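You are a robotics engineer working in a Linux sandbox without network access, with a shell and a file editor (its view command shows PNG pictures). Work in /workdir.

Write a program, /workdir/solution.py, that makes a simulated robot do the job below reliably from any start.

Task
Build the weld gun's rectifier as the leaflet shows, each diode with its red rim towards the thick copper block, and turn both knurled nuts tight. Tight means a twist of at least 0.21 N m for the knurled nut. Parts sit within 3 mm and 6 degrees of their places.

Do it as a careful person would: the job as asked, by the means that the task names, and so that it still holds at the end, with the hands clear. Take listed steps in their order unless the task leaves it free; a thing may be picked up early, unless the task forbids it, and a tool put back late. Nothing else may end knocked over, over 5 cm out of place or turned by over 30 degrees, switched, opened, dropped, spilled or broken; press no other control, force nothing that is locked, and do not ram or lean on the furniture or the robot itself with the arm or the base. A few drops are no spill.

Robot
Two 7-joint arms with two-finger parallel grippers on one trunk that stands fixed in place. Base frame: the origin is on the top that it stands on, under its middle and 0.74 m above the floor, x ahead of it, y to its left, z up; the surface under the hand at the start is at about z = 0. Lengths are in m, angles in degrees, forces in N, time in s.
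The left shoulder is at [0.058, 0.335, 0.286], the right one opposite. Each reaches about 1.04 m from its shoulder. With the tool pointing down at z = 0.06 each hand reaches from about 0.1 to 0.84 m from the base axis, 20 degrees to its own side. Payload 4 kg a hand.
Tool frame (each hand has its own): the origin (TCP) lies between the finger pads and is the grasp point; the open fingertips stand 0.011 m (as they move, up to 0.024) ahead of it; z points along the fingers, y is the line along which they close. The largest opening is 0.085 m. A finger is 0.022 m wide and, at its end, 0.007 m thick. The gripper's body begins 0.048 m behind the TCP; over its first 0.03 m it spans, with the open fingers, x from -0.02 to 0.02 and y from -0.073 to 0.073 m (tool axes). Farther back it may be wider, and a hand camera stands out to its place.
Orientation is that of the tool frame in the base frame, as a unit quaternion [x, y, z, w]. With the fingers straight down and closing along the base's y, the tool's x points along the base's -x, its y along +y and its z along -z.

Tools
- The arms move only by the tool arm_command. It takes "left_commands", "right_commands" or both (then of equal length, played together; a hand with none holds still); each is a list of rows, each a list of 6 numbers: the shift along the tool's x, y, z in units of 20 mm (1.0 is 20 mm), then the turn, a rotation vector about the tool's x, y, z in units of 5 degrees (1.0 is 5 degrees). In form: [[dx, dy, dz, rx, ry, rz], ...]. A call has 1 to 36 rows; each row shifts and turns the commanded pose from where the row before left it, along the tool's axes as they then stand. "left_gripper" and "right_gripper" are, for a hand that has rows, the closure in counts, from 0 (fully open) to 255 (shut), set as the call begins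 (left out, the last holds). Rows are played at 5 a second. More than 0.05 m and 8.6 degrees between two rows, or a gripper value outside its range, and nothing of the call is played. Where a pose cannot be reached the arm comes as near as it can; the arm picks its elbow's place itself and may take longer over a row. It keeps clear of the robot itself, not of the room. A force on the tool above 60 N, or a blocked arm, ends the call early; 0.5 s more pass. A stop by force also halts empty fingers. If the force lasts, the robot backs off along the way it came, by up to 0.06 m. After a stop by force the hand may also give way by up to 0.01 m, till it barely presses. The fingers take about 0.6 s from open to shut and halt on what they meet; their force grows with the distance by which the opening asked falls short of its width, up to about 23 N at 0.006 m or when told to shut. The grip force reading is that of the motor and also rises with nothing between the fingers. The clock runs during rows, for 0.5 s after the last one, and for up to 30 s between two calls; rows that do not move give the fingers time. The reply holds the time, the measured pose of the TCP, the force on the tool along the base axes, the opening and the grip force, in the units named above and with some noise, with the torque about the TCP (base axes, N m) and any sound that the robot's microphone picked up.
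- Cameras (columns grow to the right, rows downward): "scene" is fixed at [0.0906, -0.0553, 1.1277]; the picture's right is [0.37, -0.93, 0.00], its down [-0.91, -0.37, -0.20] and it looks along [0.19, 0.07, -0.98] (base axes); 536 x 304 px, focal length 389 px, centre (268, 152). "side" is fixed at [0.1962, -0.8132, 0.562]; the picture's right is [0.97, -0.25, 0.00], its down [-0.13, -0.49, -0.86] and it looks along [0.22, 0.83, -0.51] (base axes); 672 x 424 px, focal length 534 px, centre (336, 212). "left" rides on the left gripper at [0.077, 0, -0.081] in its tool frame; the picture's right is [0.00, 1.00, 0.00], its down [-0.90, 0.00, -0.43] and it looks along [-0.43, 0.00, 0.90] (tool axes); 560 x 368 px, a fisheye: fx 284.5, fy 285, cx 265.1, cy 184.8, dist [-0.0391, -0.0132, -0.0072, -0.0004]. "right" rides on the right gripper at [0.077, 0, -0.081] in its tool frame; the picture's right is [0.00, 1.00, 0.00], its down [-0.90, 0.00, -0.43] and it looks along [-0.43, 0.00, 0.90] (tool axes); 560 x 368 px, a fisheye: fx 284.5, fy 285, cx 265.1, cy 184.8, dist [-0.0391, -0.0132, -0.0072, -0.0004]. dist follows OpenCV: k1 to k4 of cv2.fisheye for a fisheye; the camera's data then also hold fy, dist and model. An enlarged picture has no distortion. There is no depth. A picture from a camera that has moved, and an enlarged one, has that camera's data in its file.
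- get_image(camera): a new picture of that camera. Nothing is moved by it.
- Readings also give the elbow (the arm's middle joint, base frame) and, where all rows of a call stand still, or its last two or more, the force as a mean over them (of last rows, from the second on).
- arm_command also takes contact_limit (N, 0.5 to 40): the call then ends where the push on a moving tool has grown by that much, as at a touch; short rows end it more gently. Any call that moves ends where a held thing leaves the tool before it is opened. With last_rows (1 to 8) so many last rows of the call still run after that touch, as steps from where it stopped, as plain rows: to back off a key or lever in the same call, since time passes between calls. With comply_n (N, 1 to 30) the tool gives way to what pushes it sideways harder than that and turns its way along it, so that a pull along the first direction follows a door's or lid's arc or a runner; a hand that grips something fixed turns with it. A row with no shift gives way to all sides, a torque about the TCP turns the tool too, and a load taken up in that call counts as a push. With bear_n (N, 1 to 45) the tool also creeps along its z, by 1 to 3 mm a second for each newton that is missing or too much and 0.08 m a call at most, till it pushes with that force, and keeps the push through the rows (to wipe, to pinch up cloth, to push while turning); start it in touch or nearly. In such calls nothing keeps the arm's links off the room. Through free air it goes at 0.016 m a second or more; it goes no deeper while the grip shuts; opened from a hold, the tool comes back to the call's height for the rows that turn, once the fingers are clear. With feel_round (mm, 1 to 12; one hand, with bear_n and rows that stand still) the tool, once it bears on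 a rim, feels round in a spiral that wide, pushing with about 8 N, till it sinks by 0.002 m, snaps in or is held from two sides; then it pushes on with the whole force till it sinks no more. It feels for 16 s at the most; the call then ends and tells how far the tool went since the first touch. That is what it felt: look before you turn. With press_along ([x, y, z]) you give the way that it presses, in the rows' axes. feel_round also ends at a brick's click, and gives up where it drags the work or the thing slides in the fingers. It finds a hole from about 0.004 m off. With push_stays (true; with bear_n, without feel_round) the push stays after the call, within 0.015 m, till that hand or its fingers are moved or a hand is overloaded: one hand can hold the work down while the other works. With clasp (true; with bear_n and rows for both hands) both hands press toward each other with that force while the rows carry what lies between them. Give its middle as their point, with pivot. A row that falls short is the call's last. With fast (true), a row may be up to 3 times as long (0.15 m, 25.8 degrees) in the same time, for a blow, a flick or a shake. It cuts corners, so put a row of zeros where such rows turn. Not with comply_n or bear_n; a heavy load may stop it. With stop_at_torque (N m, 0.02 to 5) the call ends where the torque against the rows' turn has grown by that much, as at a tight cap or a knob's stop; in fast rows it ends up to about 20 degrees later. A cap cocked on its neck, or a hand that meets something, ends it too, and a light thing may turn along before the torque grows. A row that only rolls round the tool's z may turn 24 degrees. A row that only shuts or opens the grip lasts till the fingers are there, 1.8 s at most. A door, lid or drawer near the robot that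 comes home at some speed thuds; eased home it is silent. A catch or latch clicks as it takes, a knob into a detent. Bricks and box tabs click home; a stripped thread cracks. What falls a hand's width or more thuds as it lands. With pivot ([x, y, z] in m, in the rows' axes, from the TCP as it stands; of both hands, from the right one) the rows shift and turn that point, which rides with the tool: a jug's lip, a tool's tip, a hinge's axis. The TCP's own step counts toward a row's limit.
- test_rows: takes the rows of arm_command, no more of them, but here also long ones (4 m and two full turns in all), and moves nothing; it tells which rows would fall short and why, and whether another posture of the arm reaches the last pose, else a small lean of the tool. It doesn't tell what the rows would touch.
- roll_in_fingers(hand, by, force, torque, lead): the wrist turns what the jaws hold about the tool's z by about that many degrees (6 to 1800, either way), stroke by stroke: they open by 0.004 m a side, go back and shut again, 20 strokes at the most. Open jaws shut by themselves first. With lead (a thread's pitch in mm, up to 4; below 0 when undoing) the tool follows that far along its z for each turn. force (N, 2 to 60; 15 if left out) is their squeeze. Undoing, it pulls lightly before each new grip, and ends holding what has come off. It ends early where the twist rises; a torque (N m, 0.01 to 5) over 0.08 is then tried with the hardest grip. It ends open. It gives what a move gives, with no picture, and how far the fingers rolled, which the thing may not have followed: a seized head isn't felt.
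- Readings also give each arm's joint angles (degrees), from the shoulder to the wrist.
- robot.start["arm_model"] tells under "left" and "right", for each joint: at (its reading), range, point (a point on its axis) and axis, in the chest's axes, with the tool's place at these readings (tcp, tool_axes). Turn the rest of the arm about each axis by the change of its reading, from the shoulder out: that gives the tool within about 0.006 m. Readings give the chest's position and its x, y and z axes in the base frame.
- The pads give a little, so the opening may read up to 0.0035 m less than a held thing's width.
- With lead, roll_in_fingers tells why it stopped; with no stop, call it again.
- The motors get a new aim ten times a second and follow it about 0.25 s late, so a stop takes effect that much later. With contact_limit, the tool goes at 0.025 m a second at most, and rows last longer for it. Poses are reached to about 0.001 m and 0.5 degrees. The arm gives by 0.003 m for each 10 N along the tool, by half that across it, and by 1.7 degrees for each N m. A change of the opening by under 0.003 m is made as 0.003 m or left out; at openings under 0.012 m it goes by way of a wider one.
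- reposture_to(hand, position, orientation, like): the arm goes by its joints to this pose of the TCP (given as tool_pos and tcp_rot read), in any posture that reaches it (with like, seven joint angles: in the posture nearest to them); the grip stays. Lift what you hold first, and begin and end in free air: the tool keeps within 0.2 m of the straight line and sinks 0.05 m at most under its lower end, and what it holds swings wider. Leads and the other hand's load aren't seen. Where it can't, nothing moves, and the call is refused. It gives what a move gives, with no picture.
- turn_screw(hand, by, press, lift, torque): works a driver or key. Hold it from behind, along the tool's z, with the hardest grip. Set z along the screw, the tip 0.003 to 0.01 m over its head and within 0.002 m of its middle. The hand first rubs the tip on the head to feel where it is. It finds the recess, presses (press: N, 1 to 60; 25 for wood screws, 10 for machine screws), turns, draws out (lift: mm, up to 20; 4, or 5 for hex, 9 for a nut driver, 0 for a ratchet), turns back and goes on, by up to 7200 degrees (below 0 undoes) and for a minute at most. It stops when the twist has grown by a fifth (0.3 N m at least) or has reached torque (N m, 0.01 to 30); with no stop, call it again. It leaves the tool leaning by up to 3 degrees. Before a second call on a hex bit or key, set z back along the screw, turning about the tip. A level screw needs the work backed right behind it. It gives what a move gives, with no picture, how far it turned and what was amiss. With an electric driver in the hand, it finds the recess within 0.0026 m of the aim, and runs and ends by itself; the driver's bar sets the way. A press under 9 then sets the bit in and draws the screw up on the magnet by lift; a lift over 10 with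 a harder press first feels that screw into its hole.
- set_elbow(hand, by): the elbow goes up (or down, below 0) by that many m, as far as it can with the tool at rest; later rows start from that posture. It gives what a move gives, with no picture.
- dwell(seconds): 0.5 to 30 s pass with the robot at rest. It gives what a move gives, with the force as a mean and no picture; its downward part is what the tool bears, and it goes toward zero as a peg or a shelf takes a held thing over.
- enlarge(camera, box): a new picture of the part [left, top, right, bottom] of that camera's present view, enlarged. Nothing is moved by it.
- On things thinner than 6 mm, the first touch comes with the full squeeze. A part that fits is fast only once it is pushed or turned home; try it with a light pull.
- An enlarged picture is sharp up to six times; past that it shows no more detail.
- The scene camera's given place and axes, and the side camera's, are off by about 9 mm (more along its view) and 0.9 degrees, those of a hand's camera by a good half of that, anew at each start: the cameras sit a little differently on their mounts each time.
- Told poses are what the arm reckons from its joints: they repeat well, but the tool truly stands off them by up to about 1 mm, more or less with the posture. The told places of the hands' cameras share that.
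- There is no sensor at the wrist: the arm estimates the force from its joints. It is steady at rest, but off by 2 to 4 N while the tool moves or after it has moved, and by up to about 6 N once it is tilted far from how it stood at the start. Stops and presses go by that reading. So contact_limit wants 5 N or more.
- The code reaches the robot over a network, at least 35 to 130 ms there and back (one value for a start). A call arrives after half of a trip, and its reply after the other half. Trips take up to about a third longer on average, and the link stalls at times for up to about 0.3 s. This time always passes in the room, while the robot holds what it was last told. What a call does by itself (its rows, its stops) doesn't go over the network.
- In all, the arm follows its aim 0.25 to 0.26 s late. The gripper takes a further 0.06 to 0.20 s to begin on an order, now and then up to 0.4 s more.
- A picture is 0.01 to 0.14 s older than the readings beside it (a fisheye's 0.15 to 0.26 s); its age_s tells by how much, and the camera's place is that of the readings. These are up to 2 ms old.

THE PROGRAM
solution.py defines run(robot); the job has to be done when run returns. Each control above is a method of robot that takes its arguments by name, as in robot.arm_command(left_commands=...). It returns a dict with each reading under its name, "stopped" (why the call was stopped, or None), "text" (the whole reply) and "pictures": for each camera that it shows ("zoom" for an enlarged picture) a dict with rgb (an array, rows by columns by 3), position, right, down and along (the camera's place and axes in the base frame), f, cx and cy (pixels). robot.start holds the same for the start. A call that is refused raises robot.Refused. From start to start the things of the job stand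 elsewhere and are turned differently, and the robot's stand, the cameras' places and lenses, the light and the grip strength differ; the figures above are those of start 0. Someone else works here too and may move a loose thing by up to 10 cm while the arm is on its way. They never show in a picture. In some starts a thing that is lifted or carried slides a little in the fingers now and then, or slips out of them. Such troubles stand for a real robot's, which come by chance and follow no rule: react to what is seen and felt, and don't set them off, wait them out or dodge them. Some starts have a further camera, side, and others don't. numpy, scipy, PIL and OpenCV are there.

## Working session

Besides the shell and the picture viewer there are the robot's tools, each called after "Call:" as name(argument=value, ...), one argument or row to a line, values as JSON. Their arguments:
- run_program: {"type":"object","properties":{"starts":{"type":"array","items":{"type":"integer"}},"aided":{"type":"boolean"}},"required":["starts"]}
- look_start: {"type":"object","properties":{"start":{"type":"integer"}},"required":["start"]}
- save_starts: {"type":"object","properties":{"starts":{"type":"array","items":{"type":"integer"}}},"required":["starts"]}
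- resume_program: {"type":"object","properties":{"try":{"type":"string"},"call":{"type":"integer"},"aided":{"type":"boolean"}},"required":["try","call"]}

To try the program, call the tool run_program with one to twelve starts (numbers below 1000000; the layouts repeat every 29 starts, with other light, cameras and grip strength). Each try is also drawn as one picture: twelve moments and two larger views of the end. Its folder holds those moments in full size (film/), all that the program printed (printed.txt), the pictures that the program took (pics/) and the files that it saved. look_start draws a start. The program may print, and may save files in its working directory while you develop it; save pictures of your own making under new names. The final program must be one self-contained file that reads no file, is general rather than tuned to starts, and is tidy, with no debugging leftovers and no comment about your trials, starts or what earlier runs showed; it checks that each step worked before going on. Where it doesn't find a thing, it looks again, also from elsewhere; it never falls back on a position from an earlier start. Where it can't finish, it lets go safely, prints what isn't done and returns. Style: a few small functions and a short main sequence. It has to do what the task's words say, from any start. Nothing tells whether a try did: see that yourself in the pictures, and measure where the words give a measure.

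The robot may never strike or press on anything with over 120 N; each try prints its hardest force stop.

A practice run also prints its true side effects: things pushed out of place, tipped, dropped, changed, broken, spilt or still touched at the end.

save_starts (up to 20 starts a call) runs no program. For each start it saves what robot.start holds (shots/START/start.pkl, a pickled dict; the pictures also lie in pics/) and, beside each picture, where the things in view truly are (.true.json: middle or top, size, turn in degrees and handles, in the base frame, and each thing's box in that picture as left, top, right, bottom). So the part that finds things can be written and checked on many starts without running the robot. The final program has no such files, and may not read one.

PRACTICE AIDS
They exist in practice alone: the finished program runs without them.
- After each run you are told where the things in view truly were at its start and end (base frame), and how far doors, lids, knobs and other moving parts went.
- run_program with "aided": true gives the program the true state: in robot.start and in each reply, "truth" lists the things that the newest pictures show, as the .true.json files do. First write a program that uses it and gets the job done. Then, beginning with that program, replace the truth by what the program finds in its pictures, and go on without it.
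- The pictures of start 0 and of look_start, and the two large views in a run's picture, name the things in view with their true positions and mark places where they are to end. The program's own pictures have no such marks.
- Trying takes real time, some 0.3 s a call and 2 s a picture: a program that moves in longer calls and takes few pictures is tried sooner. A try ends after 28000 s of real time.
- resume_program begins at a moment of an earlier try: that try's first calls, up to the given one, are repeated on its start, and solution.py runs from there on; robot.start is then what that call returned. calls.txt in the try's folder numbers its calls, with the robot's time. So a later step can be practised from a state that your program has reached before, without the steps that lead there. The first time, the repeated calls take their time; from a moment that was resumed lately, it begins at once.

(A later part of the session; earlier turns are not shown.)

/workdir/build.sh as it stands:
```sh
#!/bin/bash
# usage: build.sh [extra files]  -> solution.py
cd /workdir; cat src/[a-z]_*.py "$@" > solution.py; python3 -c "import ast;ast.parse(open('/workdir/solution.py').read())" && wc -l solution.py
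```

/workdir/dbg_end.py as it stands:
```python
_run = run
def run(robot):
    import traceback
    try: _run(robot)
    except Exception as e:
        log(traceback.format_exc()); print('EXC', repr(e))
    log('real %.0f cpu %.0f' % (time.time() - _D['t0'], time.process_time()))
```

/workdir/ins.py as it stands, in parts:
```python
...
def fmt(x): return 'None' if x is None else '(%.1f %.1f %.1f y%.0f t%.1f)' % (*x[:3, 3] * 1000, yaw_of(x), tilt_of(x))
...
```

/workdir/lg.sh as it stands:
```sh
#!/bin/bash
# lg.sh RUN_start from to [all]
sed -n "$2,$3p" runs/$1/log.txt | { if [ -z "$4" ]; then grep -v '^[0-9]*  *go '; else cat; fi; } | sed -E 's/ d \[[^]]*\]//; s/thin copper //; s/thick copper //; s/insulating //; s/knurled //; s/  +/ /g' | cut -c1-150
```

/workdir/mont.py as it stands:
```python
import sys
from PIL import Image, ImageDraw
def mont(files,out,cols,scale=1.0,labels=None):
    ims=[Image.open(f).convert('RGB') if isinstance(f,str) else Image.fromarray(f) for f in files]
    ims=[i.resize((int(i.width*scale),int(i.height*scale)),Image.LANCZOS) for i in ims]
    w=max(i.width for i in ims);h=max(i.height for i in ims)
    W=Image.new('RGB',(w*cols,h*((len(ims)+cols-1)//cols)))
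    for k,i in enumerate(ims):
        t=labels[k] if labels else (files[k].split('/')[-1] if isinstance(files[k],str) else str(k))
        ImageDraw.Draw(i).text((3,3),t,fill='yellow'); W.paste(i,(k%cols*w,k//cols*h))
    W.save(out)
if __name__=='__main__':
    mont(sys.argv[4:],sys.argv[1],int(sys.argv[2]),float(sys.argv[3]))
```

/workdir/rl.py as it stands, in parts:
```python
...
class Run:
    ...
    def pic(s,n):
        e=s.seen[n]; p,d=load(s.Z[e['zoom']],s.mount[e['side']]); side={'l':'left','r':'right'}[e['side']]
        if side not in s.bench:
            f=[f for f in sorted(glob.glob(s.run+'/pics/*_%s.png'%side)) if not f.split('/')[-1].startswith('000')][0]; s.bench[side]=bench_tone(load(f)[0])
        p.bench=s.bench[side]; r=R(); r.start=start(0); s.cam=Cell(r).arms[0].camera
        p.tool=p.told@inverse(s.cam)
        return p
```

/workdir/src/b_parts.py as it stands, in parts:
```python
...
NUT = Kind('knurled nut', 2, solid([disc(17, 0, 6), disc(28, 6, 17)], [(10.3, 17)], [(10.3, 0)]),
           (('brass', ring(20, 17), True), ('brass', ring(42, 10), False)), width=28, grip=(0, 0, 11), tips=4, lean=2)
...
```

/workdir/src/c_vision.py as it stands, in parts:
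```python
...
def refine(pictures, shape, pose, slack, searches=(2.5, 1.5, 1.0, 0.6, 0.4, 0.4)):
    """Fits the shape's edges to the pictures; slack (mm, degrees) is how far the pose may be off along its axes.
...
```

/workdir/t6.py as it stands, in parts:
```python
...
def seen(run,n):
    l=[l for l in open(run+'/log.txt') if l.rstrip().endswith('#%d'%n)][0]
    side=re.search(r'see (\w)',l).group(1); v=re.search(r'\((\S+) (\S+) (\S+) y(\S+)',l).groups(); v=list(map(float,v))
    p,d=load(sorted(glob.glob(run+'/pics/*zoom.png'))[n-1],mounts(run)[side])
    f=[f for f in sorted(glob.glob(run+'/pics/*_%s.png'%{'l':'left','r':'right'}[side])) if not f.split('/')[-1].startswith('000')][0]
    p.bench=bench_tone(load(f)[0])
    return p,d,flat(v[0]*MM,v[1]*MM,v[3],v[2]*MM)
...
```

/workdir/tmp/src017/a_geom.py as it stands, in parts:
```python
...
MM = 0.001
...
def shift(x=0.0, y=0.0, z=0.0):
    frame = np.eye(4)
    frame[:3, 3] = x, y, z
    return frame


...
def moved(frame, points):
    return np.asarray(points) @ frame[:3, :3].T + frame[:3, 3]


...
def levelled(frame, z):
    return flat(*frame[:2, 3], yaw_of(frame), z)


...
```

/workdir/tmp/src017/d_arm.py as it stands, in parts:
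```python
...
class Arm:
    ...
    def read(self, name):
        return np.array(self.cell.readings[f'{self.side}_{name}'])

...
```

```bash
cd /workdir && for s in 110 111 112 113 114 115 116 117 118 119 120 121; do echo -n "$s: "; grep ' seat ' runs/018_start$s/log.txt | sed -E 's/thin copper //; s/thick copper //; s/insulating //; s/knurled //; s/thrust //; s/disc //; s/turned /t/' | awk '{printf "%s%s%.1f ", substr($3,1,3), ($4=="True"?"+":"~"), $5}'; echo; done; ./lg.sh 018_start121 126 181 | head -60
```

```text
110: sle+1.8 sle+2.4 boa+2.2 pla+1.0 dio+1.4 blo+1.4 tdi+0.6 pla~17.7 pla+1.6 puc+0.4 spr+1.7 yok+0.5 nut+3.3 nut+1.2 nut+0.9 
111: sle+1.2 sle+0.8 boa+1.0 pla+0.9 dio+1.4 blo+0.7 tdi+0.3 pla~20.5 pla+0.4 puc+-0.2 spr+0.9 
112: sle+1.0 sle+-0.3 boa+1.1 pla~67.3 pla+0.3 dio+0.2 blo+48.5 blo+0.3 tdi+0.3 pla+0.2 puc+0.4 spr+0.2 yok+8.5 yok+-0.3 nut+0.2 nut+2.5 
113: sle+0.8 sle+0.8 boa+1.8 pla+1.0 dio+0.9 blo+0.8 tdi+-0.1 pla+0.7 puc+-0.2 spr+0.3 yok+0.2 nut+2.8 nut+0.1 nut+0.5 
114: sle+0.8 sle+0.1 boa+75.9 boa+2.4 pla+70.1 pla+70.2 pla+70.3 pla+-0.0 dio+1.1 blo+1.3 tdi+0.7 
115: sle+-0.2 sle+-0.1 boa+73.7 boa+-0.3 pla+69.9 pla+70.1 pla+70.1 pla+70.0 pla+69.9 pla+69.8 pla+70.1 pla+69.8 pla~61.4 pla+69.6 pla+70.0 pla+69.9 pla+-0.8 dio+-0.8 blo+47.5 blo+47.4 blo+47.6 blo+47.7 blo+47.7 blo+-1.1 tdi+-0.4 pla+21.9 pla+21.7 pla+21.7 pla+21.8 pla+21.8 pla+21.7 pla+21.4 pla+21.6 pla~19.0 pla+21.9 pla+21.7 pla+21.5 pla+-1.1 puc+-2.3 spr+-0.8 
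116: sle+1.7 sle+2.0 boa+2.8 pla+0.9 dio+0.7 blo+1.2 tdi+0.4 pla+0.8 puc+-0.3 spr+1.1 yok+0.2 nut+0.6 nut+0.4 
117: sle+1.9 sle+1.2 boa+2.3 pla+1.4 dio+1.1 blo+0.8 tdi+0.2 pla+0.8 puc+-0.0 spr+1.6 yok+0.8 nut+1.6 nut+0.6 
118: sle+1.9 sle+1.7 boa+1.2 pla+1.4 dio+0.5 blo+48.8 blo+47.5 blo+49.6 blo+47.8 blo+48.2 blo+49.1 blo+49.2 blo~46.1 blo+49.3 blo+0.7 tdi+0.8 pla+0.7 puc+0.3 spr+1.3 yok+0.5 nut+0.6 nut+0.5 
119: sle+0.3 sle+0.0 boa+3.0 pla+0.9 dio+0.9 blo+0.7 tdi+0.5 pla+-0.1 puc+-0.2 spr+0.4 yok+23.0 yok+0.2 nut+0.1 nut+-0.1 
120: sle+1.2 sle+1.3 boa+1.9 pla+0.8 dio+1.3 blo+0.9 tdi+1.1 pla+0.5 puc+0.1 spr+0.8 yok+0.1 nut+2.7 nut+0.4 nut+0.7 
121: sle+1.4 sle+1.6 boa~72.2 boa~72.6 boa~70.9 boa~70.6 boa~71.9 boa~69.8 boa~70.7 boa+57.8 boa+59.9 boa+75.7 boa+75.0 boa+2.2 
251 see r board (344.8 46.6 125.0 y1.7 t0.1) score 0.94 #68
251 see r tie plate (344.0 49.0 0.0 y0.3 t0.0) score 0.73 #69
260 see r board (344.4 48.1 92.7 y0.6 t0.3) score 0.93 #70
260 see r tie plate (344.1 49.0 0.1 y0.1 t0.0) tips score 0.80 #71
266 see r board (344.4 49.6 84.7 y0.1 t6.0) score 0.92 #72
266 see r board (344.3 49.6 84.7 y0.0 t6.0) score 0.91 #73
266 seat board False 72.172 (344.3 49.6 84.7 y0.0 t6.0) [-0.2 -2. 6.4] 
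268 see r board (344.2 49.2 91.2 y-0.0 t5.6) score 0.91 #74
268 see r tie plate (344.4 49.0 0.1 y0.0 t0.0) tips score 0.77 #75
276 see r board (345.1 49.2 85.1 y-0.1 t5.3) score 0.87 #76
276 see r board (345.1 49.2 85.1 y-0.1 t5.4) score 0.90 #77
276 seat board False 72.608 (345.1 49.2 85.1 y-0.1 t5.4) [ 0.4 -1.5 7.2] 
278 see r board (344.6 48.8 90.8 y-0.1 t5.3) score 0.85 #78
278 see r tie plate (344.3 48.9 -0.0 y0.2 t0.0) tips score 0.67 #79
285 see r board (345.1 48.6 83.4 y0.0 t6.6) score 0.92 #80
285 see r board (345.1 48.6 83.4 y0.0 t6.9) score 0.91 #81
285 seat board False 70.868 (345.1 48.6 83.4 y0.0 t6.9) [ 1.5 -0.6 5.8] 
286 see r board (345.6 48.7 92.6 y-0.0 t6.9) score 0.86 #82
286 see r tie plate (344.2 49.0 0.2 y0.2 t0.0) tips score 0.81 #83
295 see r board (343.8 49.8 83.2 y-0.3 t7.6) score 0.93 #84
295 see r board (343.9 49.8 83.1 y-0.3 t8.0) score 0.91 #85
295 seat board False 70.649 (343.9 49.8 83.1 y-0.3 t8.0) [-0.2 -2.6 6.6] 
297 see r board (343.6 49.6 91.8 y-0.3 t8.2) score 0.91 #86
297 see r tie plate (343.8 48.8 -0.0 y0.2 t0.0) tips score 1.00 #87
302 see r board (344.2 50.0 84.4 y0.4 t5.7) score 0.89 #88
302 see r board (344.2 49.9 84.4 y0.4 t5.9) score 0.87 #89
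302 seat board False 71.878 (344.2 49.9 84.4 y0.4 t5.9) [ 0.4 -2.1 5.5] 
304 see r board (343.3 49.2 91.8 y0.5 t5.7) score 0.89 #90
304 see r tie plate (343.9 49.1 0.2 y0.2 t0.0) tips score 0.92 #91
309 see r board (343.5 48.9 81.8 y-0.0 t5.0) score 0.84 #92
309 see r board (343.4 48.6 82.3 y0.4 t6.0) score 0.95 #93
309 seat board False 69.848 (343.4 48.6 82.3 y0.4 t6.0) [-0.2 -1.3 4. ] 
310 see r board (343.9 48.1 93.2 y0.3 t6.9) score 0.86 #94
310 see r tie plate (343.7 48.9 -0.0 y0.2 t0.0) tips score 0.91 #95
319 see r board (344.2 50.3 83.1 y-0.1 t4.6) score 0.89 #96
319 see r board (344.3 50.3 83.2 y-0.1 t4.9) score 0.95 #97
319 seat board False 70.690 (344.3 50.3 83.2 y-0.1 t4.9) [ 3.2 -1.7 5.9] 
320 see r board (343.8 50.2 92.2 y-0.1 t4.9) score 0.93 #98
320 see r tie plate (343.5 48.9 -0.0 y0.2 t0.0) tips score 0.88 #99
326 see r board (342.5 48.0 82.2 y-0.1 t0.1) score 0.95 #100
328 low r (342.9 48.4 70.0 y-0.1 t0.4) [ 0.8 -0.8 1.9] 
328 see r board (342.7 48.5 70.3 y-0.2 t0.8) score 0.89 #101
328 seat board True 57.783 (342.7 48.5 70.3 y-0.2 t0.8) [ 0.8 -0.8 1.9] 
330 see r board (342.8 48.4 93.8 y-0.3 t1.1) score 0.82 #102
330 see r tie plate (343.3 48.9 -0.1 y0.2 t0.0) tips score 0.80 #103
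338 see r board (344.8 47.4 81.7 y0.3 t0.1) score 0.88 #104
340 low r (344.5 47.8 72.7 y0.3 t0.1) [ 1.9 -1.1 0.6] 
340 see r board (344.5 47.9 72.4 y0.3 t0.1) score 0.90 #105
340 seat board True 59.905 (344.5 47.9 72.4 y0.3 t0.1) [ 1.9 -1.1 0.6] 
342 see r board (344.5 48.0 93.0 y-0.1 t0.1) score 0.87 #106
342 see r tie plate (343.4 48.8 -0.0 y0.2 t0.0) tips score 0.81 #107
349 see r board (342.3 50.5 88.2 y0.4 t0.1) score 0.84 #108
349 seat board True 75.731 (342.3 50.5 88.2 y0.4 t0.1) [ 1.9 -1.7 2.1] 
350 TROUBLE the board does not go down to its place 
352 ASIDE 65 (320.0 -40.0 0.0 y180.0 t0.0) (286.5 -40.5 62.1 y-179.2 t19.4) 
```

```bash
cd /workdir && python3 tmp/w2.py 2>&1 | cut -c1-1500; ./lg.sh 018_start121 193 206; ./lg.sh 018_start118 1 2000 | grep -A3 -B3 'seat block' | grep 'seat\|tips' | head -30
```

```text
{} z [-2.  -1.8 -1.5 -0.3  0.   0.7  1.2] contrast [1.63 1.92 2.36]
{'pw': 0.3} z [-2.  -1.8 -1.5 -0.2  0.1  0.7  1.2] contrast [1.39 1.54 1.75]
{'gapx': 2.5} z [-3.7 -1.9 -1.5 -0.3  0.1  0.8  4.2] contrast [1.34 1.73 2.09]
{'pw': 0.8} z [-2.  -1.8 -1.5 -0.3  0.   0.7  4. ] contrast [1.96 2.48 3.3 ]
115 662.0 -155.7 -1.1 y172.3 | 661.8 -156.0 -1.7 y172.3 | 662.0 -156.1 -1.4 y172.4 | 661.6 -155.9 -1.8 y172.2 | 661.7 -156.0 -1.6 y172.3 | 661.8 -155.8 -1.8 y172.3 | 662.0 -156.1 -1.6 y172.3 | 661.7 -156.0 -1.8 y172.2 | 662.1 -156.0 -1.3 y172.3 | 662.0 -156.2 -1.5 y172.3 | 662.0 -156.0 -1.3 y172.3 | 662.0 -156.2 -1.3 y172.3 | 661.9 -156.1 -1.7 y172.2 | 662.0 -155.9 -1.6 y172.3 | 661.8 -156.0 -1.6 y172.3 | 661.7 -156.0 -2.0 y172.4 | 661.7 -156.0 -2.0 y172.4 | 662.2 -155.9 -1.6 y172.3 | 661.9 -156.0 -2.0 y172.3 | 661.9 -156.0 -1.6 y172.3 | 662.1 -156.0 -2.0 y172.4 | 661.9 -156.1 -1.7 y172.4 | 662.1 -155.9 -1.7 y172.3 | 662.1 -156.0 -1.6 y172.4 | 662.1 -155.7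 -1.8 y172.3 | 662.0 -155.8 -1.6 y172.3 | 662.0 -155.9 -1.5 y172.3 | 662.2 -156.1 -1.4 y172.3 | 661.9 -155.7 -1.6 y172.3 | 662.1 -156.0 -1.6 y172.3 | 662.0 -155.7 -1.7 y172.3 | 662.0 -156.1 -1.6 y172.2 | 662.0 -156.0 -1.8 y172.3 | 662.1 -155.9 -1.6 y172.4
118 182.9 -7.4 0.8 y174.4 | 181.5 -7.7 0.7 y174.4 | 182.8 -7.3 0.4 y174.5 | 182.4 -7.8 -0.1 y174.3 | 182.5 -7.7 0.0 y174.4 | 182.3 -7.5 -0.3 y174.3 | 182.4 -7.6 -0.2 y174.3 | 182.5 -7.4 -0.1 y174.3 | 182.4 -7.3 -0.1 y174.4 | 182.6 -7.5 -0.1 y174.3 | 182.6 -7.3 -0.1 y174.3 | 182.9 -7.5 0.4 y174.3 | 182.0 -7.3 -0.0 y174.0
121 344.1 48.0 0.0 y1.4 | 344.5 48.0 0.2 y1.4 | 344.1 48.0 0.0 y1.4 | 344.3 48.0 0.5 y1.5 | 343.8 47.9 -0.2 y1.4 | 343.7 48.2 1.2 y1.5 | 343.7 48.0 0.0 y1.4 | 343.3 48.0 0.5 y1.5 | 343.5 48.1 -0.4 y1.3 | 343.5 48.0 -0.2 y1.3 | 343.9 48.2 0.1 y1.3 | 344.3 48.1 -0.0 y1.4
ok [0.3 0.3 0.3 0.3 0.4 0.4 0.4 0.4 0.4 0.4 0.4 0.5 0.5 0.5 0.5 0.5 0.5 0.6 0.6 0.6 0.6 0.6 0.7 0.7 0.7 0.7 0.8 0.8 0.8 0.8 0.8 0.8 0.9 0.9 0.9 1.  1.  1.1 1.2 1.4 1.5 1.6 1.7 1.9 2.1 2.3]
fail [0.3 0.6 0.8 0.8 0.9 0.9 0.9 1.  1.1 1.1 1.1 1.1 1.2 1.4 1.5 1.6 1.6 1.6 1.6 1.7 1.7 1.7 1.8 1.8 1.9 1.9 2.1 2.3 2.3 2.4 2.4 2.4 2.4 2.5 2.5 2.6 2.6 2.6 2.8 2.8 2.8 2.8 2.9 3.  3.  3.  3.  3.1 3.1
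 3.1 3.2 3.2 3.4 3.4 3.4 3.4 3.6]
401 see r board (344.3 47.4 124.8 y1.0 t0.2) score 0.90 #113
401 see r tie plate (344.1 47.3 0.0 y2.5 t0.0) score 0.74 #114
409 see r board (344.0 47.3 92.8 y2.6 t0.2) score 0.92 #115
409 see r tie plate (343.9 47.4 -0.0 y2.4 t0.0) tips score 0.66 #116
417 see r board (344.1 47.4 87.5 y2.2 t2.0) score 0.92 #117
417 seat board True 74.973 (344.1 47.4 87.5 y2.2 t2.0) [ 1.7 -1.1 0.3] 
419 see r board (344.0 47.4 93.8 y2.2 t2.0) score 0.94 #118
419 see r tie plate (344.3 47.5 -0.1 y2.2 t0.0) tips score 0.64 #119
427 see r board (344.7 47.3 81.4 y2.1 t0.0) score 0.89 #120
433 low r (344.1 47.7 14.6 y2.1 t0.0) [-1.2 -1.6 3.3] 
433 see r board (344.1 47.5 14.7 y2.1 t0.1) score 0.92 #121
433 seat board True 2.217 (344.1 47.5 14.7 y2.1 t0.1) [-1.2 -1.6 3.3] 
438 see r board (344.3 47.2 13.4 y2.2 t0.2) score 0.98 #122
481 see l tie plate (182.8 -7.1 0.0 y173.6 t0.0) tips score 0.49 #123
485 seat block True 48.755 (183.1 -7.1 87.3 y-6.2 t0.3) [-1.7 1.7 -4.4] 
486 see l tie plate (182.7 -7.0 0.2 y173.5 t0.0) tips score 0.52 #126
490 seat block True 47.535 (183.1 -6.4 86.0 y-6.7 t1.4) [-0.5 0.8 -5.4] 
492 see l tie plate (182.6 -7.0 0.1 y173.4 t0.0) tips score 0.60 #129
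499 seat block True 49.571 (183.9 -7.3 88.1 y-6.3 t0.4) [-1.4 0.9 -3.6] 
500 see l tie plate (182.7 -6.7 0.2 y173.5 t0.0) tips score 0.60 #132
504 seat block True 47.809 (181.5 -7.3 86.3 y-6.5 t1.2) [-0.9 2.1 -5.4] 
506 see l tie plate (182.4 -6.9 -0.2 y173.3 t0.0) tips score 0.57 #135
510 seat block True 48.177 (182.4 -5.5 86.7 y-6.9 t0.1) [ 0.2 -0.3 -6. ] 
512 see l tie plate (182.6 -6.8 0.1 y173.5 t0.0) tips score 0.75 #138
519 seat block True 49.123 (182.6 -8.3 87.6 y-6.6 t0.9) [-3.5 1.4 -6.2] 
520 see l tie plate (182.5 -6.7 -0.1 y173.6 t0.0) tips score 0.75 #141
525 seat block True 49.247 (183.3 -6.4 87.7 y-6.2 t0.6) [ 0.1 0.1 -5.4] 
526 see l tie plate (182.5 -6.9 -0.0 y173.7 t0.0) tips score 0.68 #144
534 seat block False 46.057 (182.3 -8.0 84.6 y-6.4 t4.7) [-1.1 1.8 1. ] 
536 see l tie plate (182.5 -6.8 -0.2 y173.6 t0.0) tips score 0.74 #148
543 seat block True 49.277 (183.7 -7.9 87.8 y-6.4 t0.6) [-1.2 2. -6.8] 
545 see l tie plate (182.6 -7.0 0.1 y173.6 t0.0) tips score 0.48 #151
557 seat block True 0.697 (180.8 -6.1 39.2 y-6.8 t1.3) [-0.1 -0.4 -6.4] 
```

```bash
cd /workdir && for s in 113 110 120; do echo == $s; grep -n 'ROLL\|TROUBLE\|seat knurled\|grip . knurled\|INSPECT knurled\|PICK knurled' runs/018_start$s/log.txt | sed -E 's/  +/ /g; s/the twist at the wrist rose to the torque asked for/TORQUE/; s/knurled //' | cut -c1-170 | tail -42; done
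```

```text
== 113
325:1091 ROLL None 600.000 (339.8 161.4 135.0 y87.1 t0.5) [-20.8 56.6 -91.9 121.8 60.3 74.2 175.4] 
326:1146 ROLL None 600.000 (339.7 161.5 134.7 y-153.2 t0.7) [-13.6 30.5 -61.1 122.3 37.5 47.6 82.4] 
327:1193 ROLL None 600.000 (339.7 161.2 134.3 y146.6 t1.3) [-19.8 39.8 -75.3 122.6 48.9 55.6 130.1] 
328:1243 ROLL None 600.000 (339.5 162.3 136.5 y86.6 t1.1) [-21.2 56.6 -92.7 122.3 60.7 74.4 175.4] 
329:1272 ROLL the grip shut on nothing 119.000 (340.0 162.3 140.6 y-174.5 t1.0) [-18.2 34.9 -70.2 121.9 43.2 52.8 97.4] 
330:1274 ROLL the jaws are shut, and hold nothing 0.000 (340.0 162.2 140.6 y-174.5 t1.0) [-18.2 34.9 -70.2 121.9 43.2 52.8 97.3] 
331:1274 TROUBLE a nut does not get tight 
335:1299 INSPECT nut [340.71 161.7 50. ] 0.434 (335.1 164.9 101.8 y39.7 t29.1) #182
340:1324 INSPECT nut [296. 188. 10.] 0.000 (338.6 162.4 106.6 y12.3 t1.5) #183
344:1347 INSPECT nut [292. 128. 10.] 0.440 (340.7 163.6 105.1 y12.3 t0.6) #184
348:1368 INSPECT nut [220. 132. 10.] 0.081 (281.3 102.8 50.2 y133.0 t85.8) #185
353:1398 INSPECT nut [324. 152. 10.] 0.616 (338.8 161.7 100.5 y45.1 t7.8) #186
356:1409 PICK nut left (342.5 162.2 127.9 y22.4 t7.8) lean 0 0.004 
360:1427 grip l nut 28.000 (342.3 161.9 127.0 y22.3 t7.2) [-0.5 -1.5 0.3] 
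361:1428 TROUBLE the nut did not come up 
365:1443 INSPECT nut [338.67 161.2 50. ] 0.452 (344.9 163.2 100.5 y95.5 t21.5) #190
368:1456 PICK nut left (338.5 161.7 130.1 y12.8 t1.5) lean -20 0.007 
372:1478 grip l nut 27.600 (340.0 161.7 131.1 y12.6 t1.2) [ 0.7 -2.4 1.2] 
373:1479 TROUBLE the nut did not come up 
377:1497 INSPECT nut [346.03 162.85 50. ] 0.433 (345.1 162.2 100.7 y152.1 t28.7) #194
382:1520 INSPECT nut [292. 188. 10.] 0.000 (340.8 162.4 101.2 y12.2 t2.7) #195
386:1543 INSPECT nut [284. 128. 10.] 0.242 (339.8 161.5 105.7 y12.2 t0.6) #196
390:1565 INSPECT nut [224. 132. 10.] 0.018 (286.4 118.8 64.2 y-22.1 t89.9) #197
395:1590 INSPECT nut [324. 152. 10.] 0.365 (335.0 154.5 107.2 y-60.9 t62.8) #198
399:1612 INSPECT nut [240. 160. 10.] 0.162 (259.2 152.6 124.7 y90.0 t43.4) #199
406:1648 INSPECT nut [328. 252. 10.] 0.011 (299.2 187.1 47.2 y-143.3 t60.7) #200
419:1702 INSPECT nut [240. 208. 10.] 0.000 (341.4 162.2 105.9 y12.2 t0.6) #201
425:1738 INSPECT nut [348. 200. 10.] 0.570 (334.6 164.2 101.0 y-116.4 t17.8) #202
428:1746 PICK nut right (341.3 164.3 129.5 y1.5 t7.8) lean 10 0.004 
432:1773 grip r nut 27.200 (344.6 163.9 129.2 y1.7 t7.6) [0.4 0.7 1. ] 
433:1774 TROUBLE the nut did not come up 
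437:1798 INSPECT nut [338.64 164.31 50. ] 0.679 (341.2 162.8 100.7 y36.4 t1.5) #206
443:1826 grip r nut 28.000 (258.3 144.9 127.6 y73.4 t0.2) [-1.4 0.9 1.4] 
444:1857 ROLL TORQUE 265.000 (258.1 144.5 125.7 y-11.6 t0.2) [ 74. 38. 11. 87.9 -8.2 55. -72.2] 
449:1879 grip r nut 27.200 (340.8 162.4 128.5 y66.5 t0.3) [-0.5 2.3 1.4] 
450:1932 ROLL None 600.000 (340.4 161.4 128.8 y6.8 t0.6) [ 62. 43.6 2.7 75.4 -1.4 60.9 -52.5] 
451:1987 ROLL None 600.000 (340.5 161.7 128.2 y-52.3 t0.8) [ 69.2 44.1 15.9 75.7 -11.5 61.8 -104.4] 
452:2041 ROLL None 600.000 (340.8 160.2 127.6 y-112.4 t0.7) [ 76.6 45.8 30.6 76.4 -23.3 63.9 -156. ] 
453:2104 ROLL None 600.000 (341.1 161.0 125.8 y8.4 t1.0) [ 60.4 43.9 -0.4 75.5 1.4 60.7 -52.9] 
454:2158 ROLL None 600.000 (341.0 161.1 124.0 y-50.6 t1.3) [ 68.6 44.5 14.6 75.6 -10.1 61.5 -103.6] 
455:2213 ROLL None 600.000 (341.3 160.9 123.9 y-109.7 t1.1) [ 75.9 46.3 29.2 75.7 -21.9 64. -154.4] 
456:2213 TROUBLE a nut does not get tight 
== 110
225:580 TROUBLE the thin copper plate is not in the fingers 
299:805 PICK nut right (399.3 -329.0 27.6 y0.0 t0.0) lean 0 0.012 
304:830 grip r nut 27.200 (400.4 -328.3 27.9 y0.1 t0.5) [-0.4 0.4 -0.1] 
312:848 seat nut True 3.321 (307.3 77.0 109.6 y56.2 t0.2) [-1.4 0. 0.4] 
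316:857 seat nut True 1.181 (306.8 76.5 107.5 y56.2 t0.4) [-1.2 -0.2 1. ] 
317:905 ROLL None 600.000 (307.1 77.2 133.6 y-3.4 t0.9) [ 67.6 33.7 14.4 95. -10.7 53.3 -52.5] 
318:952 ROLL None 600.000 (307.2 76.5 131.5 y-63.3 t1.7) [ 74.9 35.6 26.5 94.7 -19.3 55.8 -104.5] 
319:1000 ROLL None 600.000 (308.0 77.8 129.8 y-123.3 t2.1) [ 82.1 38.6 39.3 94.5 -28.7 59.3 -156.3] 
320:1040 ROLL TORQUE 352.000 (307.9 76.9 129.5 y-88.6 t2.5) [ 79.4 37.7 34.9 94.1 -25.6 58.6 -124.3] 
322:1044 PICK nut right (319.9 -109.8 27.6 y45.0 t0.0) lean 0 0.012 
326:1061 grip r nut 27.200 (320.7 -108.6 27.9 y44.7 t0.1) [-0.8 1.1 0.3] 
334:1082 seat nut True 0.880 (369.8 132.6 107.2 y55.5 t0.3) [-1.6 0.7 0.6] 
335:1128 ROLL None 600.000 (369.1 133.3 132.7 y-5.4 t0.8) [ 61.6 42.6 9.3 76.9 -6.4 61.5 -57. ] 
336:1175 ROLL None 600.000 (370.0 133.2 130.7 y-65.5 t1.2) [ 67.3 43.9 20.2 76.4 -14.9 63.4 -110.8] 
337:1221 ROLL None 600.000 (371.0 133.0 128.8 y-125.4 t1.4) [ 73.3 46.3 33. 76.3 -25.3 66.2 -163.1] 
338:1270 ROLL TORQUE 383.000 (370.5 132.3 126.9 y26.7 t1.3) [ 52.5 43.9 -6. 75.6 4.2 62. -32.2] 
343:1288 grip r nut 27.200 (307.5 76.7 127.6 y60.8 t0.2) [-1.8 1.6 0.9] 
344:1299 ROLL TORQUE 1.000 (307.3 76.4 126.1 y58.6 t0.1) [ 49.5 34.8 -13.9 95.4 10.1 51.2 -8.8] 
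349:1317 grip r nut 27.200 (371.2 132.7 127.3 y57.2 t0.0) [-1.2 0.9 0.2] 
350:1328 ROLL TORQUE 1.000 (370.9 132.1 126.5 y55.5 t0.1) [ 49.2 43.7 -12.4 77.1 9.9 60.4 -7.7] 
== 120
278:701 PICK nut right (349.5 -244.8 27.6 y15.0 t0.0) lean 0 0.012 
282:717 grip r nut 28.100 (349.9 -241.3 27.6 y14.7 t0.1) [0.6 0.5 2. ] 
290:734 seat nut True 2.695 (284.3 23.8 109.0 y53.7 t0.6) [1. 0.5 0.4] 
296:745 seat nut True 0.426 (284.2 23.0 106.7 y53.6 t0.4) [-0.8 0.4 0.5] 
297:791 ROLL None 600.000 (285.4 24.3 133.5 y-7.1 t1.0) [ 70. 28.1 17.3 106.1 -10.1 48.2 -54.9] 
298:839 ROLL None 600.000 (285.9 24.0 132.3 y-66.9 t1.4) [ 77.4 29.7 28.5 105.9 -17.4 50.1 -107.3] 
299:886 ROLL None 600.000 (286.6 23.8 131.4 y-126.6 t1.9) [ 85.4 32.8 42. 105.9 -27.2 53.8 -157.2] 
300:928 ROLL TORQUE 352.000 (286.5 23.3 131.2 y-99.1 t1.7) [ 85.5 32.8 42.2 106.1 -27.4 53.5 -129.5] 
302:931 PICK nut right (358.4 -318.4 27.6 y0.0 t0.0) lean 0 0.012 
306:948 grip r nut 28.100 (359.5 -314.2 27.1 y0.2 t0.1) [-0.3 0.2 1.6] 
316:971 seat nut True 0.664 (271.7 105.4 107.0 y69.2 t0.7) [-0.1 0.7 0.6] 
317:1017 ROLL None 600.000 (273.2 106.4 132.3 y9.1 t1.5) [ 70.8 35.1 10.3 92.1 -6.4 54.8 -49.5] 
318:1064 ROLL None 600.000 (273.3 106.5 129.4 y-51.1 t2.0) [ 76.2 36.3 19.5 91.9 -13.2 56.1 -103.6] 
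319:1112 ROLL None 600.000 (273.8 106.3 127.0 y-111.6 t2.5) [ 85.3 39.2 34.9 92. -24.2 59.1 -154.6] 
320:1161 ROLL TORQUE 390.000 (274.2 106.5 125.6 y30.9 t2.0) [ 63.6 36. 0.1 91.4 -0.4 54.6 -32.4] 
325:1178 grip r nut 27.200 (285.2 21.9 127.4 y51.7 t0.5) [ 2. -0.1 1.5] 
326:1189 ROLL TORQUE 2.000 (285.3 22.0 126.4 y46.0 t0.5) [ 54.7 27.6 -3.5 107.7 2.5 44.3 -13.6] 
331:1207 grip r nut 26.800 (273.1 105.6 128.0 y60.5 t0.4) [ 3. -1.5 0.3] 
332:1218 ROLL TORQUE 1.000 (273.3 105.7 127.9 y57.5 t0.1) [ 59. 34.9 -7.3 93.7 5.2 51.7 -10.8] 
```

```bash
cd /workdir && ls runs/018_start113 | grep -v 'see\|insp' ; cat runs/018_start113/printed.txt | head; ./lg.sh 018_start113 296 326 all; ./lg.sh 018_start113 437 460 all; grep -n roll_in runs/018_start113/calls.txt | cut -c1-200 | head -30
```

```text
calls.txt
film
film.png
log.txt
pics
printed.txt
solution.py
EXC TimeoutError('cap')
803 see r nut (260.0 144.8 115.8 y72.5 t0.2) score 0.94 #166
803 see r tie plate (300.7 154.1 -0.2 y12.4 t0.0) score 0.65 #167
811 see r nut (259.8 144.9 109.1 y72.5 t0.7) score 0.96 #168
811 seat nut True 2.783 (259.8 144.9 109.1 y72.5 t0.7) [-0.2 -0.3 0.3] 
813 see r nut (259.9 145.0 117.0 y72.5 t0.8) score 0.94 #169
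813 see r tie plate (300.7 154.1 -0.6 y12.3 t0.0) score 0.67 #170
818 see r nut (259.1 144.6 106.7 y72.5 t0.8) score 0.94 #171
820 low r (259.1 144.7 106.6 y72.2 t0.4) [ 0.4 2. -0.6] 
820 see r nut (259.1 144.9 106.4 y72.2 t0.9) score 0.96 #172
820 seat nut True 0.127 (259.1 144.9 106.4 y72.2 t0.9) [ 0.4 2. -0.6] 
867 ROLL None 600.000 (258.7 145.2 132.1 y11.7 t2.4) [ 72.8 38.9 9.1 84.5 -6. 59.4 -50.8] 
914 ROLL None 600.000 (258.5 145.0 129.9 y-48.4 t2.7) [ 77.9 39.8 17.7 84.6 -12.3 60.2 -105.9] 
960 ROLL None 600.000 (259.0 145.3 127.2 y-108.6 t2.7) [ 84.4 41.7 30.1 85. -22.2 62.1 -157.9] 
1001 ROLL the twist at the wrist rose to the torque asked for 340.000 (258.7 144.6 125.9 y-106.2 t2.4) [ 83.7 41.2 28.7 85.6 -21.2 61.1 -156.2] 
1005 see r nut (258.8 144.9 99.7 y-106.2 t0.2) score 0.98 #173
1005 PICK nut left (204.9 -226.7 27.6 y-75.0 t0.0) lean 0 0.011 
1013 go r (658.4 -330.0 724.1 y0.0 t62.0) elbow 0.01 [15 8 21 51 -7 60 4] 
1022 go l (204.9 -226.7 107.6 y-75.0 t0.0) elbow 0.05 [ 68 47 -14 74 12 60 -9] 
1022 see l nut (205.8 -227.7 -0.0 y-75.0 t0.0) score 0.95 #174
1024 see l nut (206.1 -227.7 -0.0 y-75.0 t0.0) score 0.98 #175
1031 grip l nut 27.600 (205.8 -227.6 28.4 y-75.0 t0.2) [-1.2 -2.2 0.9] 
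1033 see l nut (206.4 -227.0 29.0 y-75.0 t0.4) score 1.00 #176
1040 go l (342.2 162.3 154.2 y-32.7 t0.2) elbow 0.01 [ 26 15 -6 121 2 44 0] 
1040 see l nut (339.9 163.6 124.8 y-32.4 t0.1) score 1.00 #177
1040 see l tie plate (298.9 153.0 -0.0 y12.4 t0.0) score 0.53 #178
1046 see l nut (339.8 162.2 116.4 y-32.8 t0.5) score 1.00 #179
1046 see l tie plate (299.1 153.1 -0.6 y12.3 t0.0) score 0.58 #180
1053 see l nut (340.0 162.1 106.8 y-32.9 t0.4) score 1.00 #181
1053 seat nut True 0.475 (340.0 162.1 106.8 y-32.9 t0.4) [-0.2 0.3 1.7] 
1091 ROLL None 600.000 (339.8 161.4 135.0 y87.1 t0.5) [-20.8 56.6 -91.9 121.8 60.3 74.2 175.4] 
1146 ROLL None 600.000 (339.7 161.5 134.7 y-153.2 t0.7) [-13.6 30.5 -61.1 122.3 37.5 47.6 82.4] 
1798 INSPECT nut [338.64 164.31 50. ] 0.679 (341.2 162.8 100.7 y36.4 t1.5) #206
1810 go r (253.7 177.4 240.0 y153.7 t0.0) elbow 0.07 [ 54 38 -28 70 17 76 72] 
1810 see r tie plate (299.2 154.0 -0.1 y11.7 t0.0) score 0.69 #207
1817 go r (257.5 145.2 207.3 y73.3 t0.0) elbow 0.02 [62 33 -8 80 4 67 2] 
1817 see r nut (258.9 145.6 99.7 y73.3 t0.0) score 0.95 #208
1819 see r nut (259.0 145.3 99.6 y73.3 t0.0) score 0.97 #209
1826 grip r nut 28.000 (258.3 144.9 127.6 y73.4 t0.2) [-1.4 0.9 1.4] 
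1857 ROLL the twist at the wrist rose to the torque asked for 265.000 (258.1 144.5 125.7 y-11.6 t0.2) [ 74. 38. 11. 87.9 -8.2 55. -72.2] 
1862 see r nut (258.7 145.3 99.5 y-11.7 t0.3) score 0.95 #210
1868 go r (341.2 162.8 208.3 y66.4 t0.0) elbow 0.02 [56 40 -8 68 5 73 2] 
1868 see r nut (341.2 162.5 100.7 y66.4 t0.0) score 0.74 #211
1870 see r nut (341.3 162.4 100.7 y66.4 t0.0) score 0.76 #212
1879 grip r nut 27.200 (340.8 162.4 128.5 y66.5 t0.3) [-0.5 2.3 1.4] 
1932 ROLL None 600.000 (340.4 161.4 128.8 y6.8 t0.6) [ 62. 43.6 2.7 75.4 -1.4 60.9 -52.5] 
1987 ROLL None 600.000 (340.5 161.7 128.2 y-52.3 t0.8) [ 69.2 44.1 15.9 75.7 -11.5 61.8 -104.4] 
2041 ROLL None 600.000 (340.8 160.2 127.6 y-112.4 t0.7) [ 76.6 45.8 30.6 76.4 -23.3 63.9 -156. ] 
2104 ROLL None 600.000 (341.1 161.0 125.8 y8.4 t1.0) [ 60.4 43.9 -0.4 75.5 1.4 60.7 -52.9] 
2158 ROLL None 600.000 (341.0 161.1 124.0 y-50.6 t1.3) [ 68.6 44.5 14.6 75.6 -10.1 61.5 -103.6] 
2213 ROLL None 600.000 (341.3 160.9 123.9 y-109.7 t1.1) [ 75.9 46.3 29.2 75.7 -21.9 64. -154.4] 
2213 TROUBLE a nut does not get tight 
2213 Traceback (most recent call last):
 File "solution.py", line 1834, in reach_stage
 advance(cell)
 ~~~~~~~^^^^^^
486:486 866.9 s roll_in_fingers
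487:487 913.6 s roll_in_fingers
488:488 960.1 s roll_in_fingers
489:489 1000.6 s roll_in_fingers
517:517 1090.9 s roll_in_fingers
518:518 1146.5 s roll_in_fingers
519:519 1193.2 s roll_in_fingers
520:520 1243.0 s roll_in_fingers
521:521 1272.0 s roll_in_fingers
522:522 1274.1 s roll_in_fingers
723:723 1857.3 s roll_in_fingers
738:738 1932.5 s roll_in_fingers
739:739 1987.4 s roll_in_fingers
740:740 2041.4 s roll_in_fingers
741:741 2104.5 s roll_in_fingers
742:742 2158.1 s roll_in_fingers
743:743 2212.6 s roll_in_fingers
```

```bash
cd /workdir && ls runs/018_start113/film | head -30; python3 -c "
from PIL import Image
im=Image.open('runs/018_start113/film.png'); print(im.size)"; python3 mont.py tmp/o.png 3 0.6 runs/018_start113/see173.jpg runs/018_start113/see181.jpg runs/018_start113/see209.jpg runs/018_start113/see210.jpg runs/018_start113/see211.jpg runs/018_start113/see212.jpg
```

```text
00_0s.png
01_58s.png
02_115s.png
03_169s.png
04_269s.png
05_418s.png
06_649s.png
07_867s.png
08_1193s.png
09_1418s.png
10_1758s.png
11_2213s.png
(1280, 1000)
```

View /workdir/runs/018_start113/film.png

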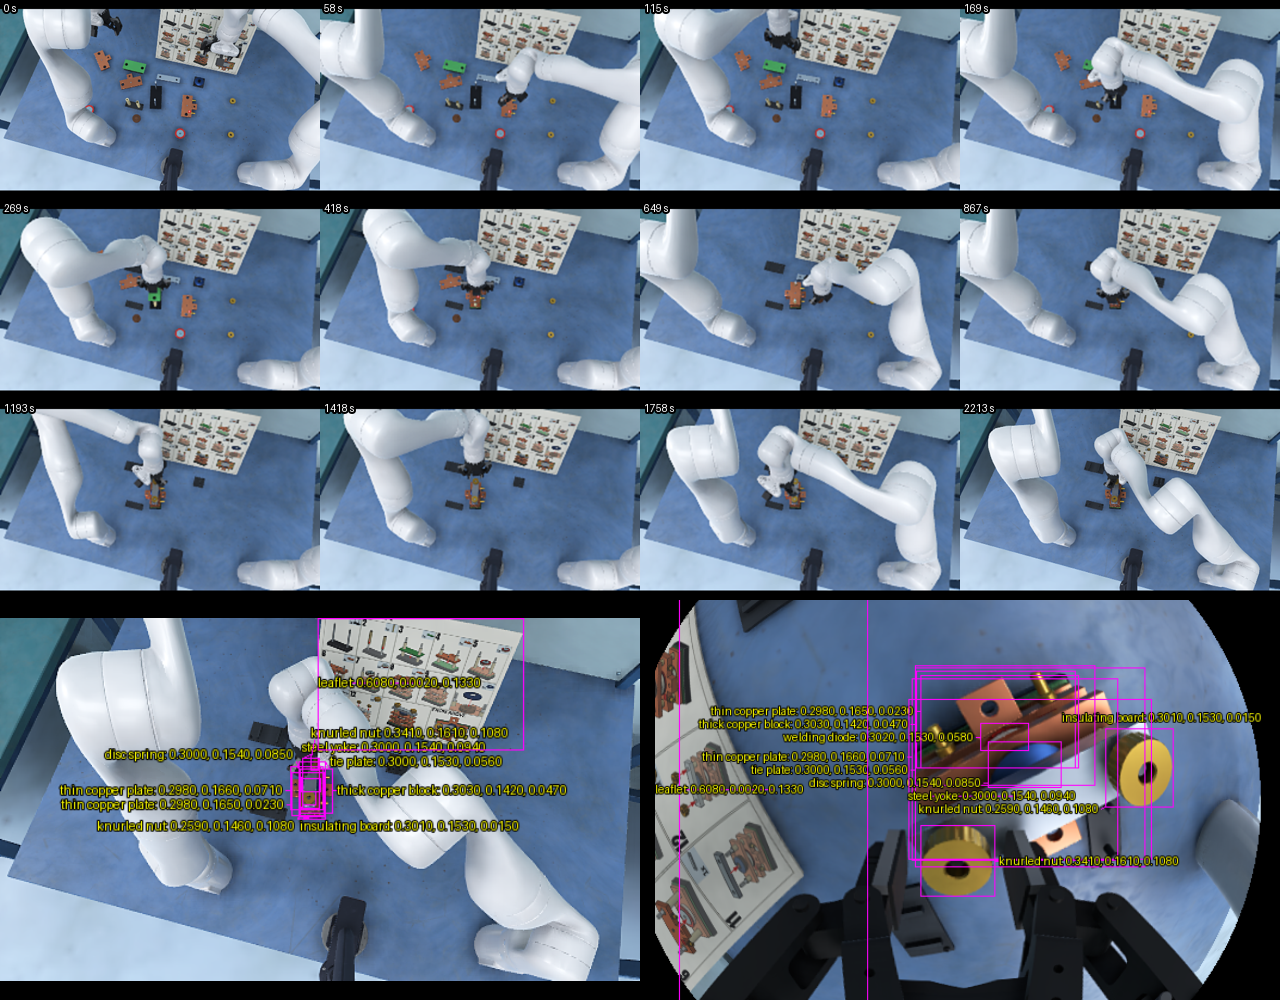

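View /workdir/tmp/o.png

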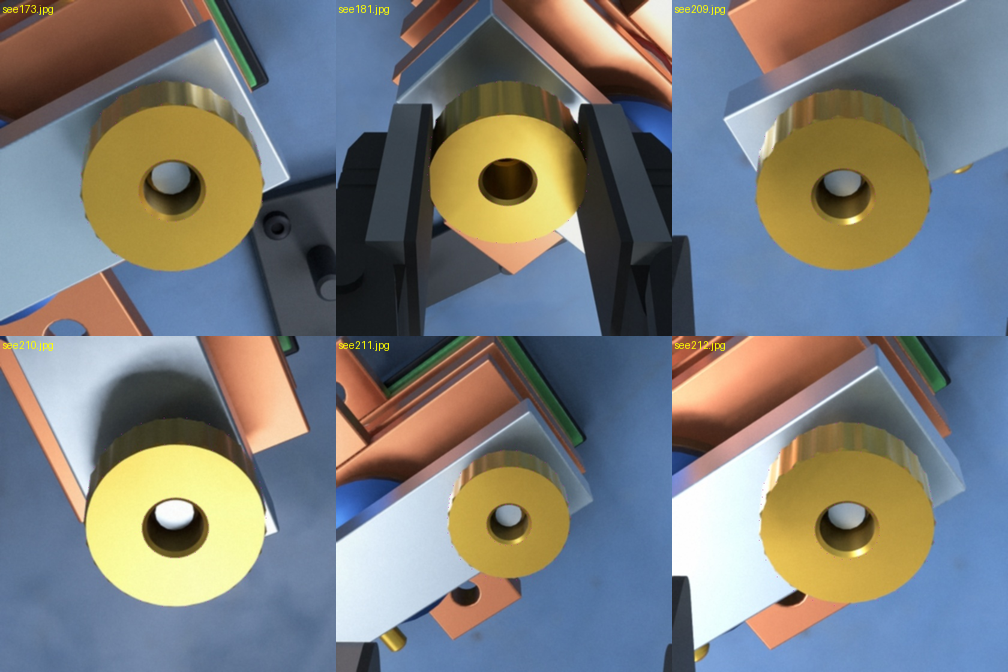

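```bash
cd /workdir && ./build.sh dbg.py dbg_end.py && cat off.py | head -30; cat > tmp/n1.py <<'EOF'
exec(open('/workdir/rl.py').read())
r=Run('018_start113')
for n in (173,208,209,210,211,212):
    p=r.pic(n); e=r.seen[n]; res=[]
    for z in (99,101,103,105):
        st=levelled(e['pose'],e['pose'][2,3]); eye=p.frame[:3,3]; top=moved(st,[0,0,.017]); k=(z*MM+.017-eye[2])/(top[2]-eye[2])
        st=shift(*(eye+(top-eye)*k-[0,0,.017]))
        pose,s=refine([p],NUT.shape,st,(2,2,3,1,1,0)); res.append((round(s,2),fmt(pose)))
    print(n,max(res))
EOF
python3 tmp/n1.py; sed -n '515,524p;720,745p' runs/018_start113/calls.txt | cut -c1-220
```

```text
1924 solution.py
# offline cell built from the true layout
import glob
for f in sorted(glob.glob('/workdir/src/[a-z]_*.py')): exec(compile(open(f).read(),f,'exec'))
from lib0 import truth, start
np.set_printoptions(precision=3,suppress=True,linewidth=200)
def log(*a,**k): pass
NAME={'tie plate':BASE,'insulating sleeve':SLEEVE,'insulating board':BOARD,'thin copper plate':PLATE,'welding diode':DIODE,'thick copper block':BLOCK,'thrust puck':PUCK,'disc spring':SPRING,'steel yoke':YOKE,'knurled nut':NUT}
class R: pass
def all_truth(s):
    T=truth(s)
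    if s+29<=48:
        for t in truth(s+29):
            if not any(t['name']==o['name'] and np.linalg.norm(np.subtract(t['centre'],o['centre']))<.01 for o in T): T.append(t)
    return T
def make_cell(s):
    r=R(); r.start=start(s); cell=Cell(r); T=all_truth(s)
    t=[t for t in T if t['name']=='leaflet'][0]; pose=flat(*t['centre'][:2],t['yaw']+90)@shift(-.097)
    cell.fixed+=[(LEAFLET,pose@LEAFLET_UPRIGHT),(WALL,flat(*moved(pose,[.1,0,0])[:2],90*round(yaw_of(pose)/90)))]
    for t in T:
        k=NAME.get(t['name'])
        if k:
            h,st=STANDS.get(k,(0,None)); p=flat(*t['centre'][:2],t['yaw']+180*(k is BLOCK),h*MM)@shift(*-k.shape.middle[:2])
            cell.parts.append(Part(k,p))
            if st: cell.stands.append((st,raised(p,-h*MM)))
    return cell
def put(arm,tool,opening=.06):
    r=arm.cell.readings; s=arm.side; q=posture(s,tool)
    r[s+'_tool_pos']=tool[:3,3]; r[s+'_tcp_rot']=Rotation.from_matrix(tool[:3,:3]).as_quat(); r[s+'_gripper_width']=opening
    r[s+'_elbow']=linkage(s,q)[0]; r[s+'_joint angles']=[0]*6+[q[5]*(1 if s=='left' else -1)]
173 (np.float64(0.98), '(259.0 145.8 97.6 y-0 t0.1)')
208 (np.float64(1.0), '(258.6 144.7 97.2 y0 t0.3)')
209 (np.float64(0.98), '(258.8 144.6 98.3 y-0 t0.2)')
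210 (np.float64(1.0), '(258.3 145.4 98.7 y-0 t0.3)')
211 (np.float64(1.0), '(341.0 161.8 98.2 y0 t0.1)')
212 (np.float64(0.97), '(341.0 161.6 98.5 y0 t0.2)')
515 1053.0 s arm_command
516 1053.2 s enlarge
517 1090.9 s roll_in_fingers
518 1146.5 s roll_in_fingers
519 1193.2 s roll_in_fingers
520 1243.0 s roll_in_fingers
521 1272.0 s roll_in_fingers
522 1274.1 s roll_in_fingers
523 1275.7 s arm_command
524 1277.4 s arm_command
720 1821.8 s arm_command
721 1824.4 s arm_command
722 1826.0 s arm_command
723 1857.3 s roll_in_fingers
724 1858.5 s arm_command
725 1860.5 s arm_command
726 1861.6 s arm_command
727 1861.7 s enlarge
728 1863.9 s arm_command
729 1867.8 s arm_command
730 1868.0 s enlarge
731 1869.7 s arm_command
732 1869.9 s enlarge
733 1871.0 s arm_command
734 1872.8 s arm_command
735 1874.5 s arm_command
736 1877.1 s arm_command
737 1878.7 s arm_command
738 1932.5 s roll_in_fingers
739 1987.4 s roll_in_fingers
740 2041.4 s roll_in_fingers
741 2104.5 s roll_in_fingers
742 2158.1 s roll_in_fingers
743 2212.6 s roll_in_fingers
```

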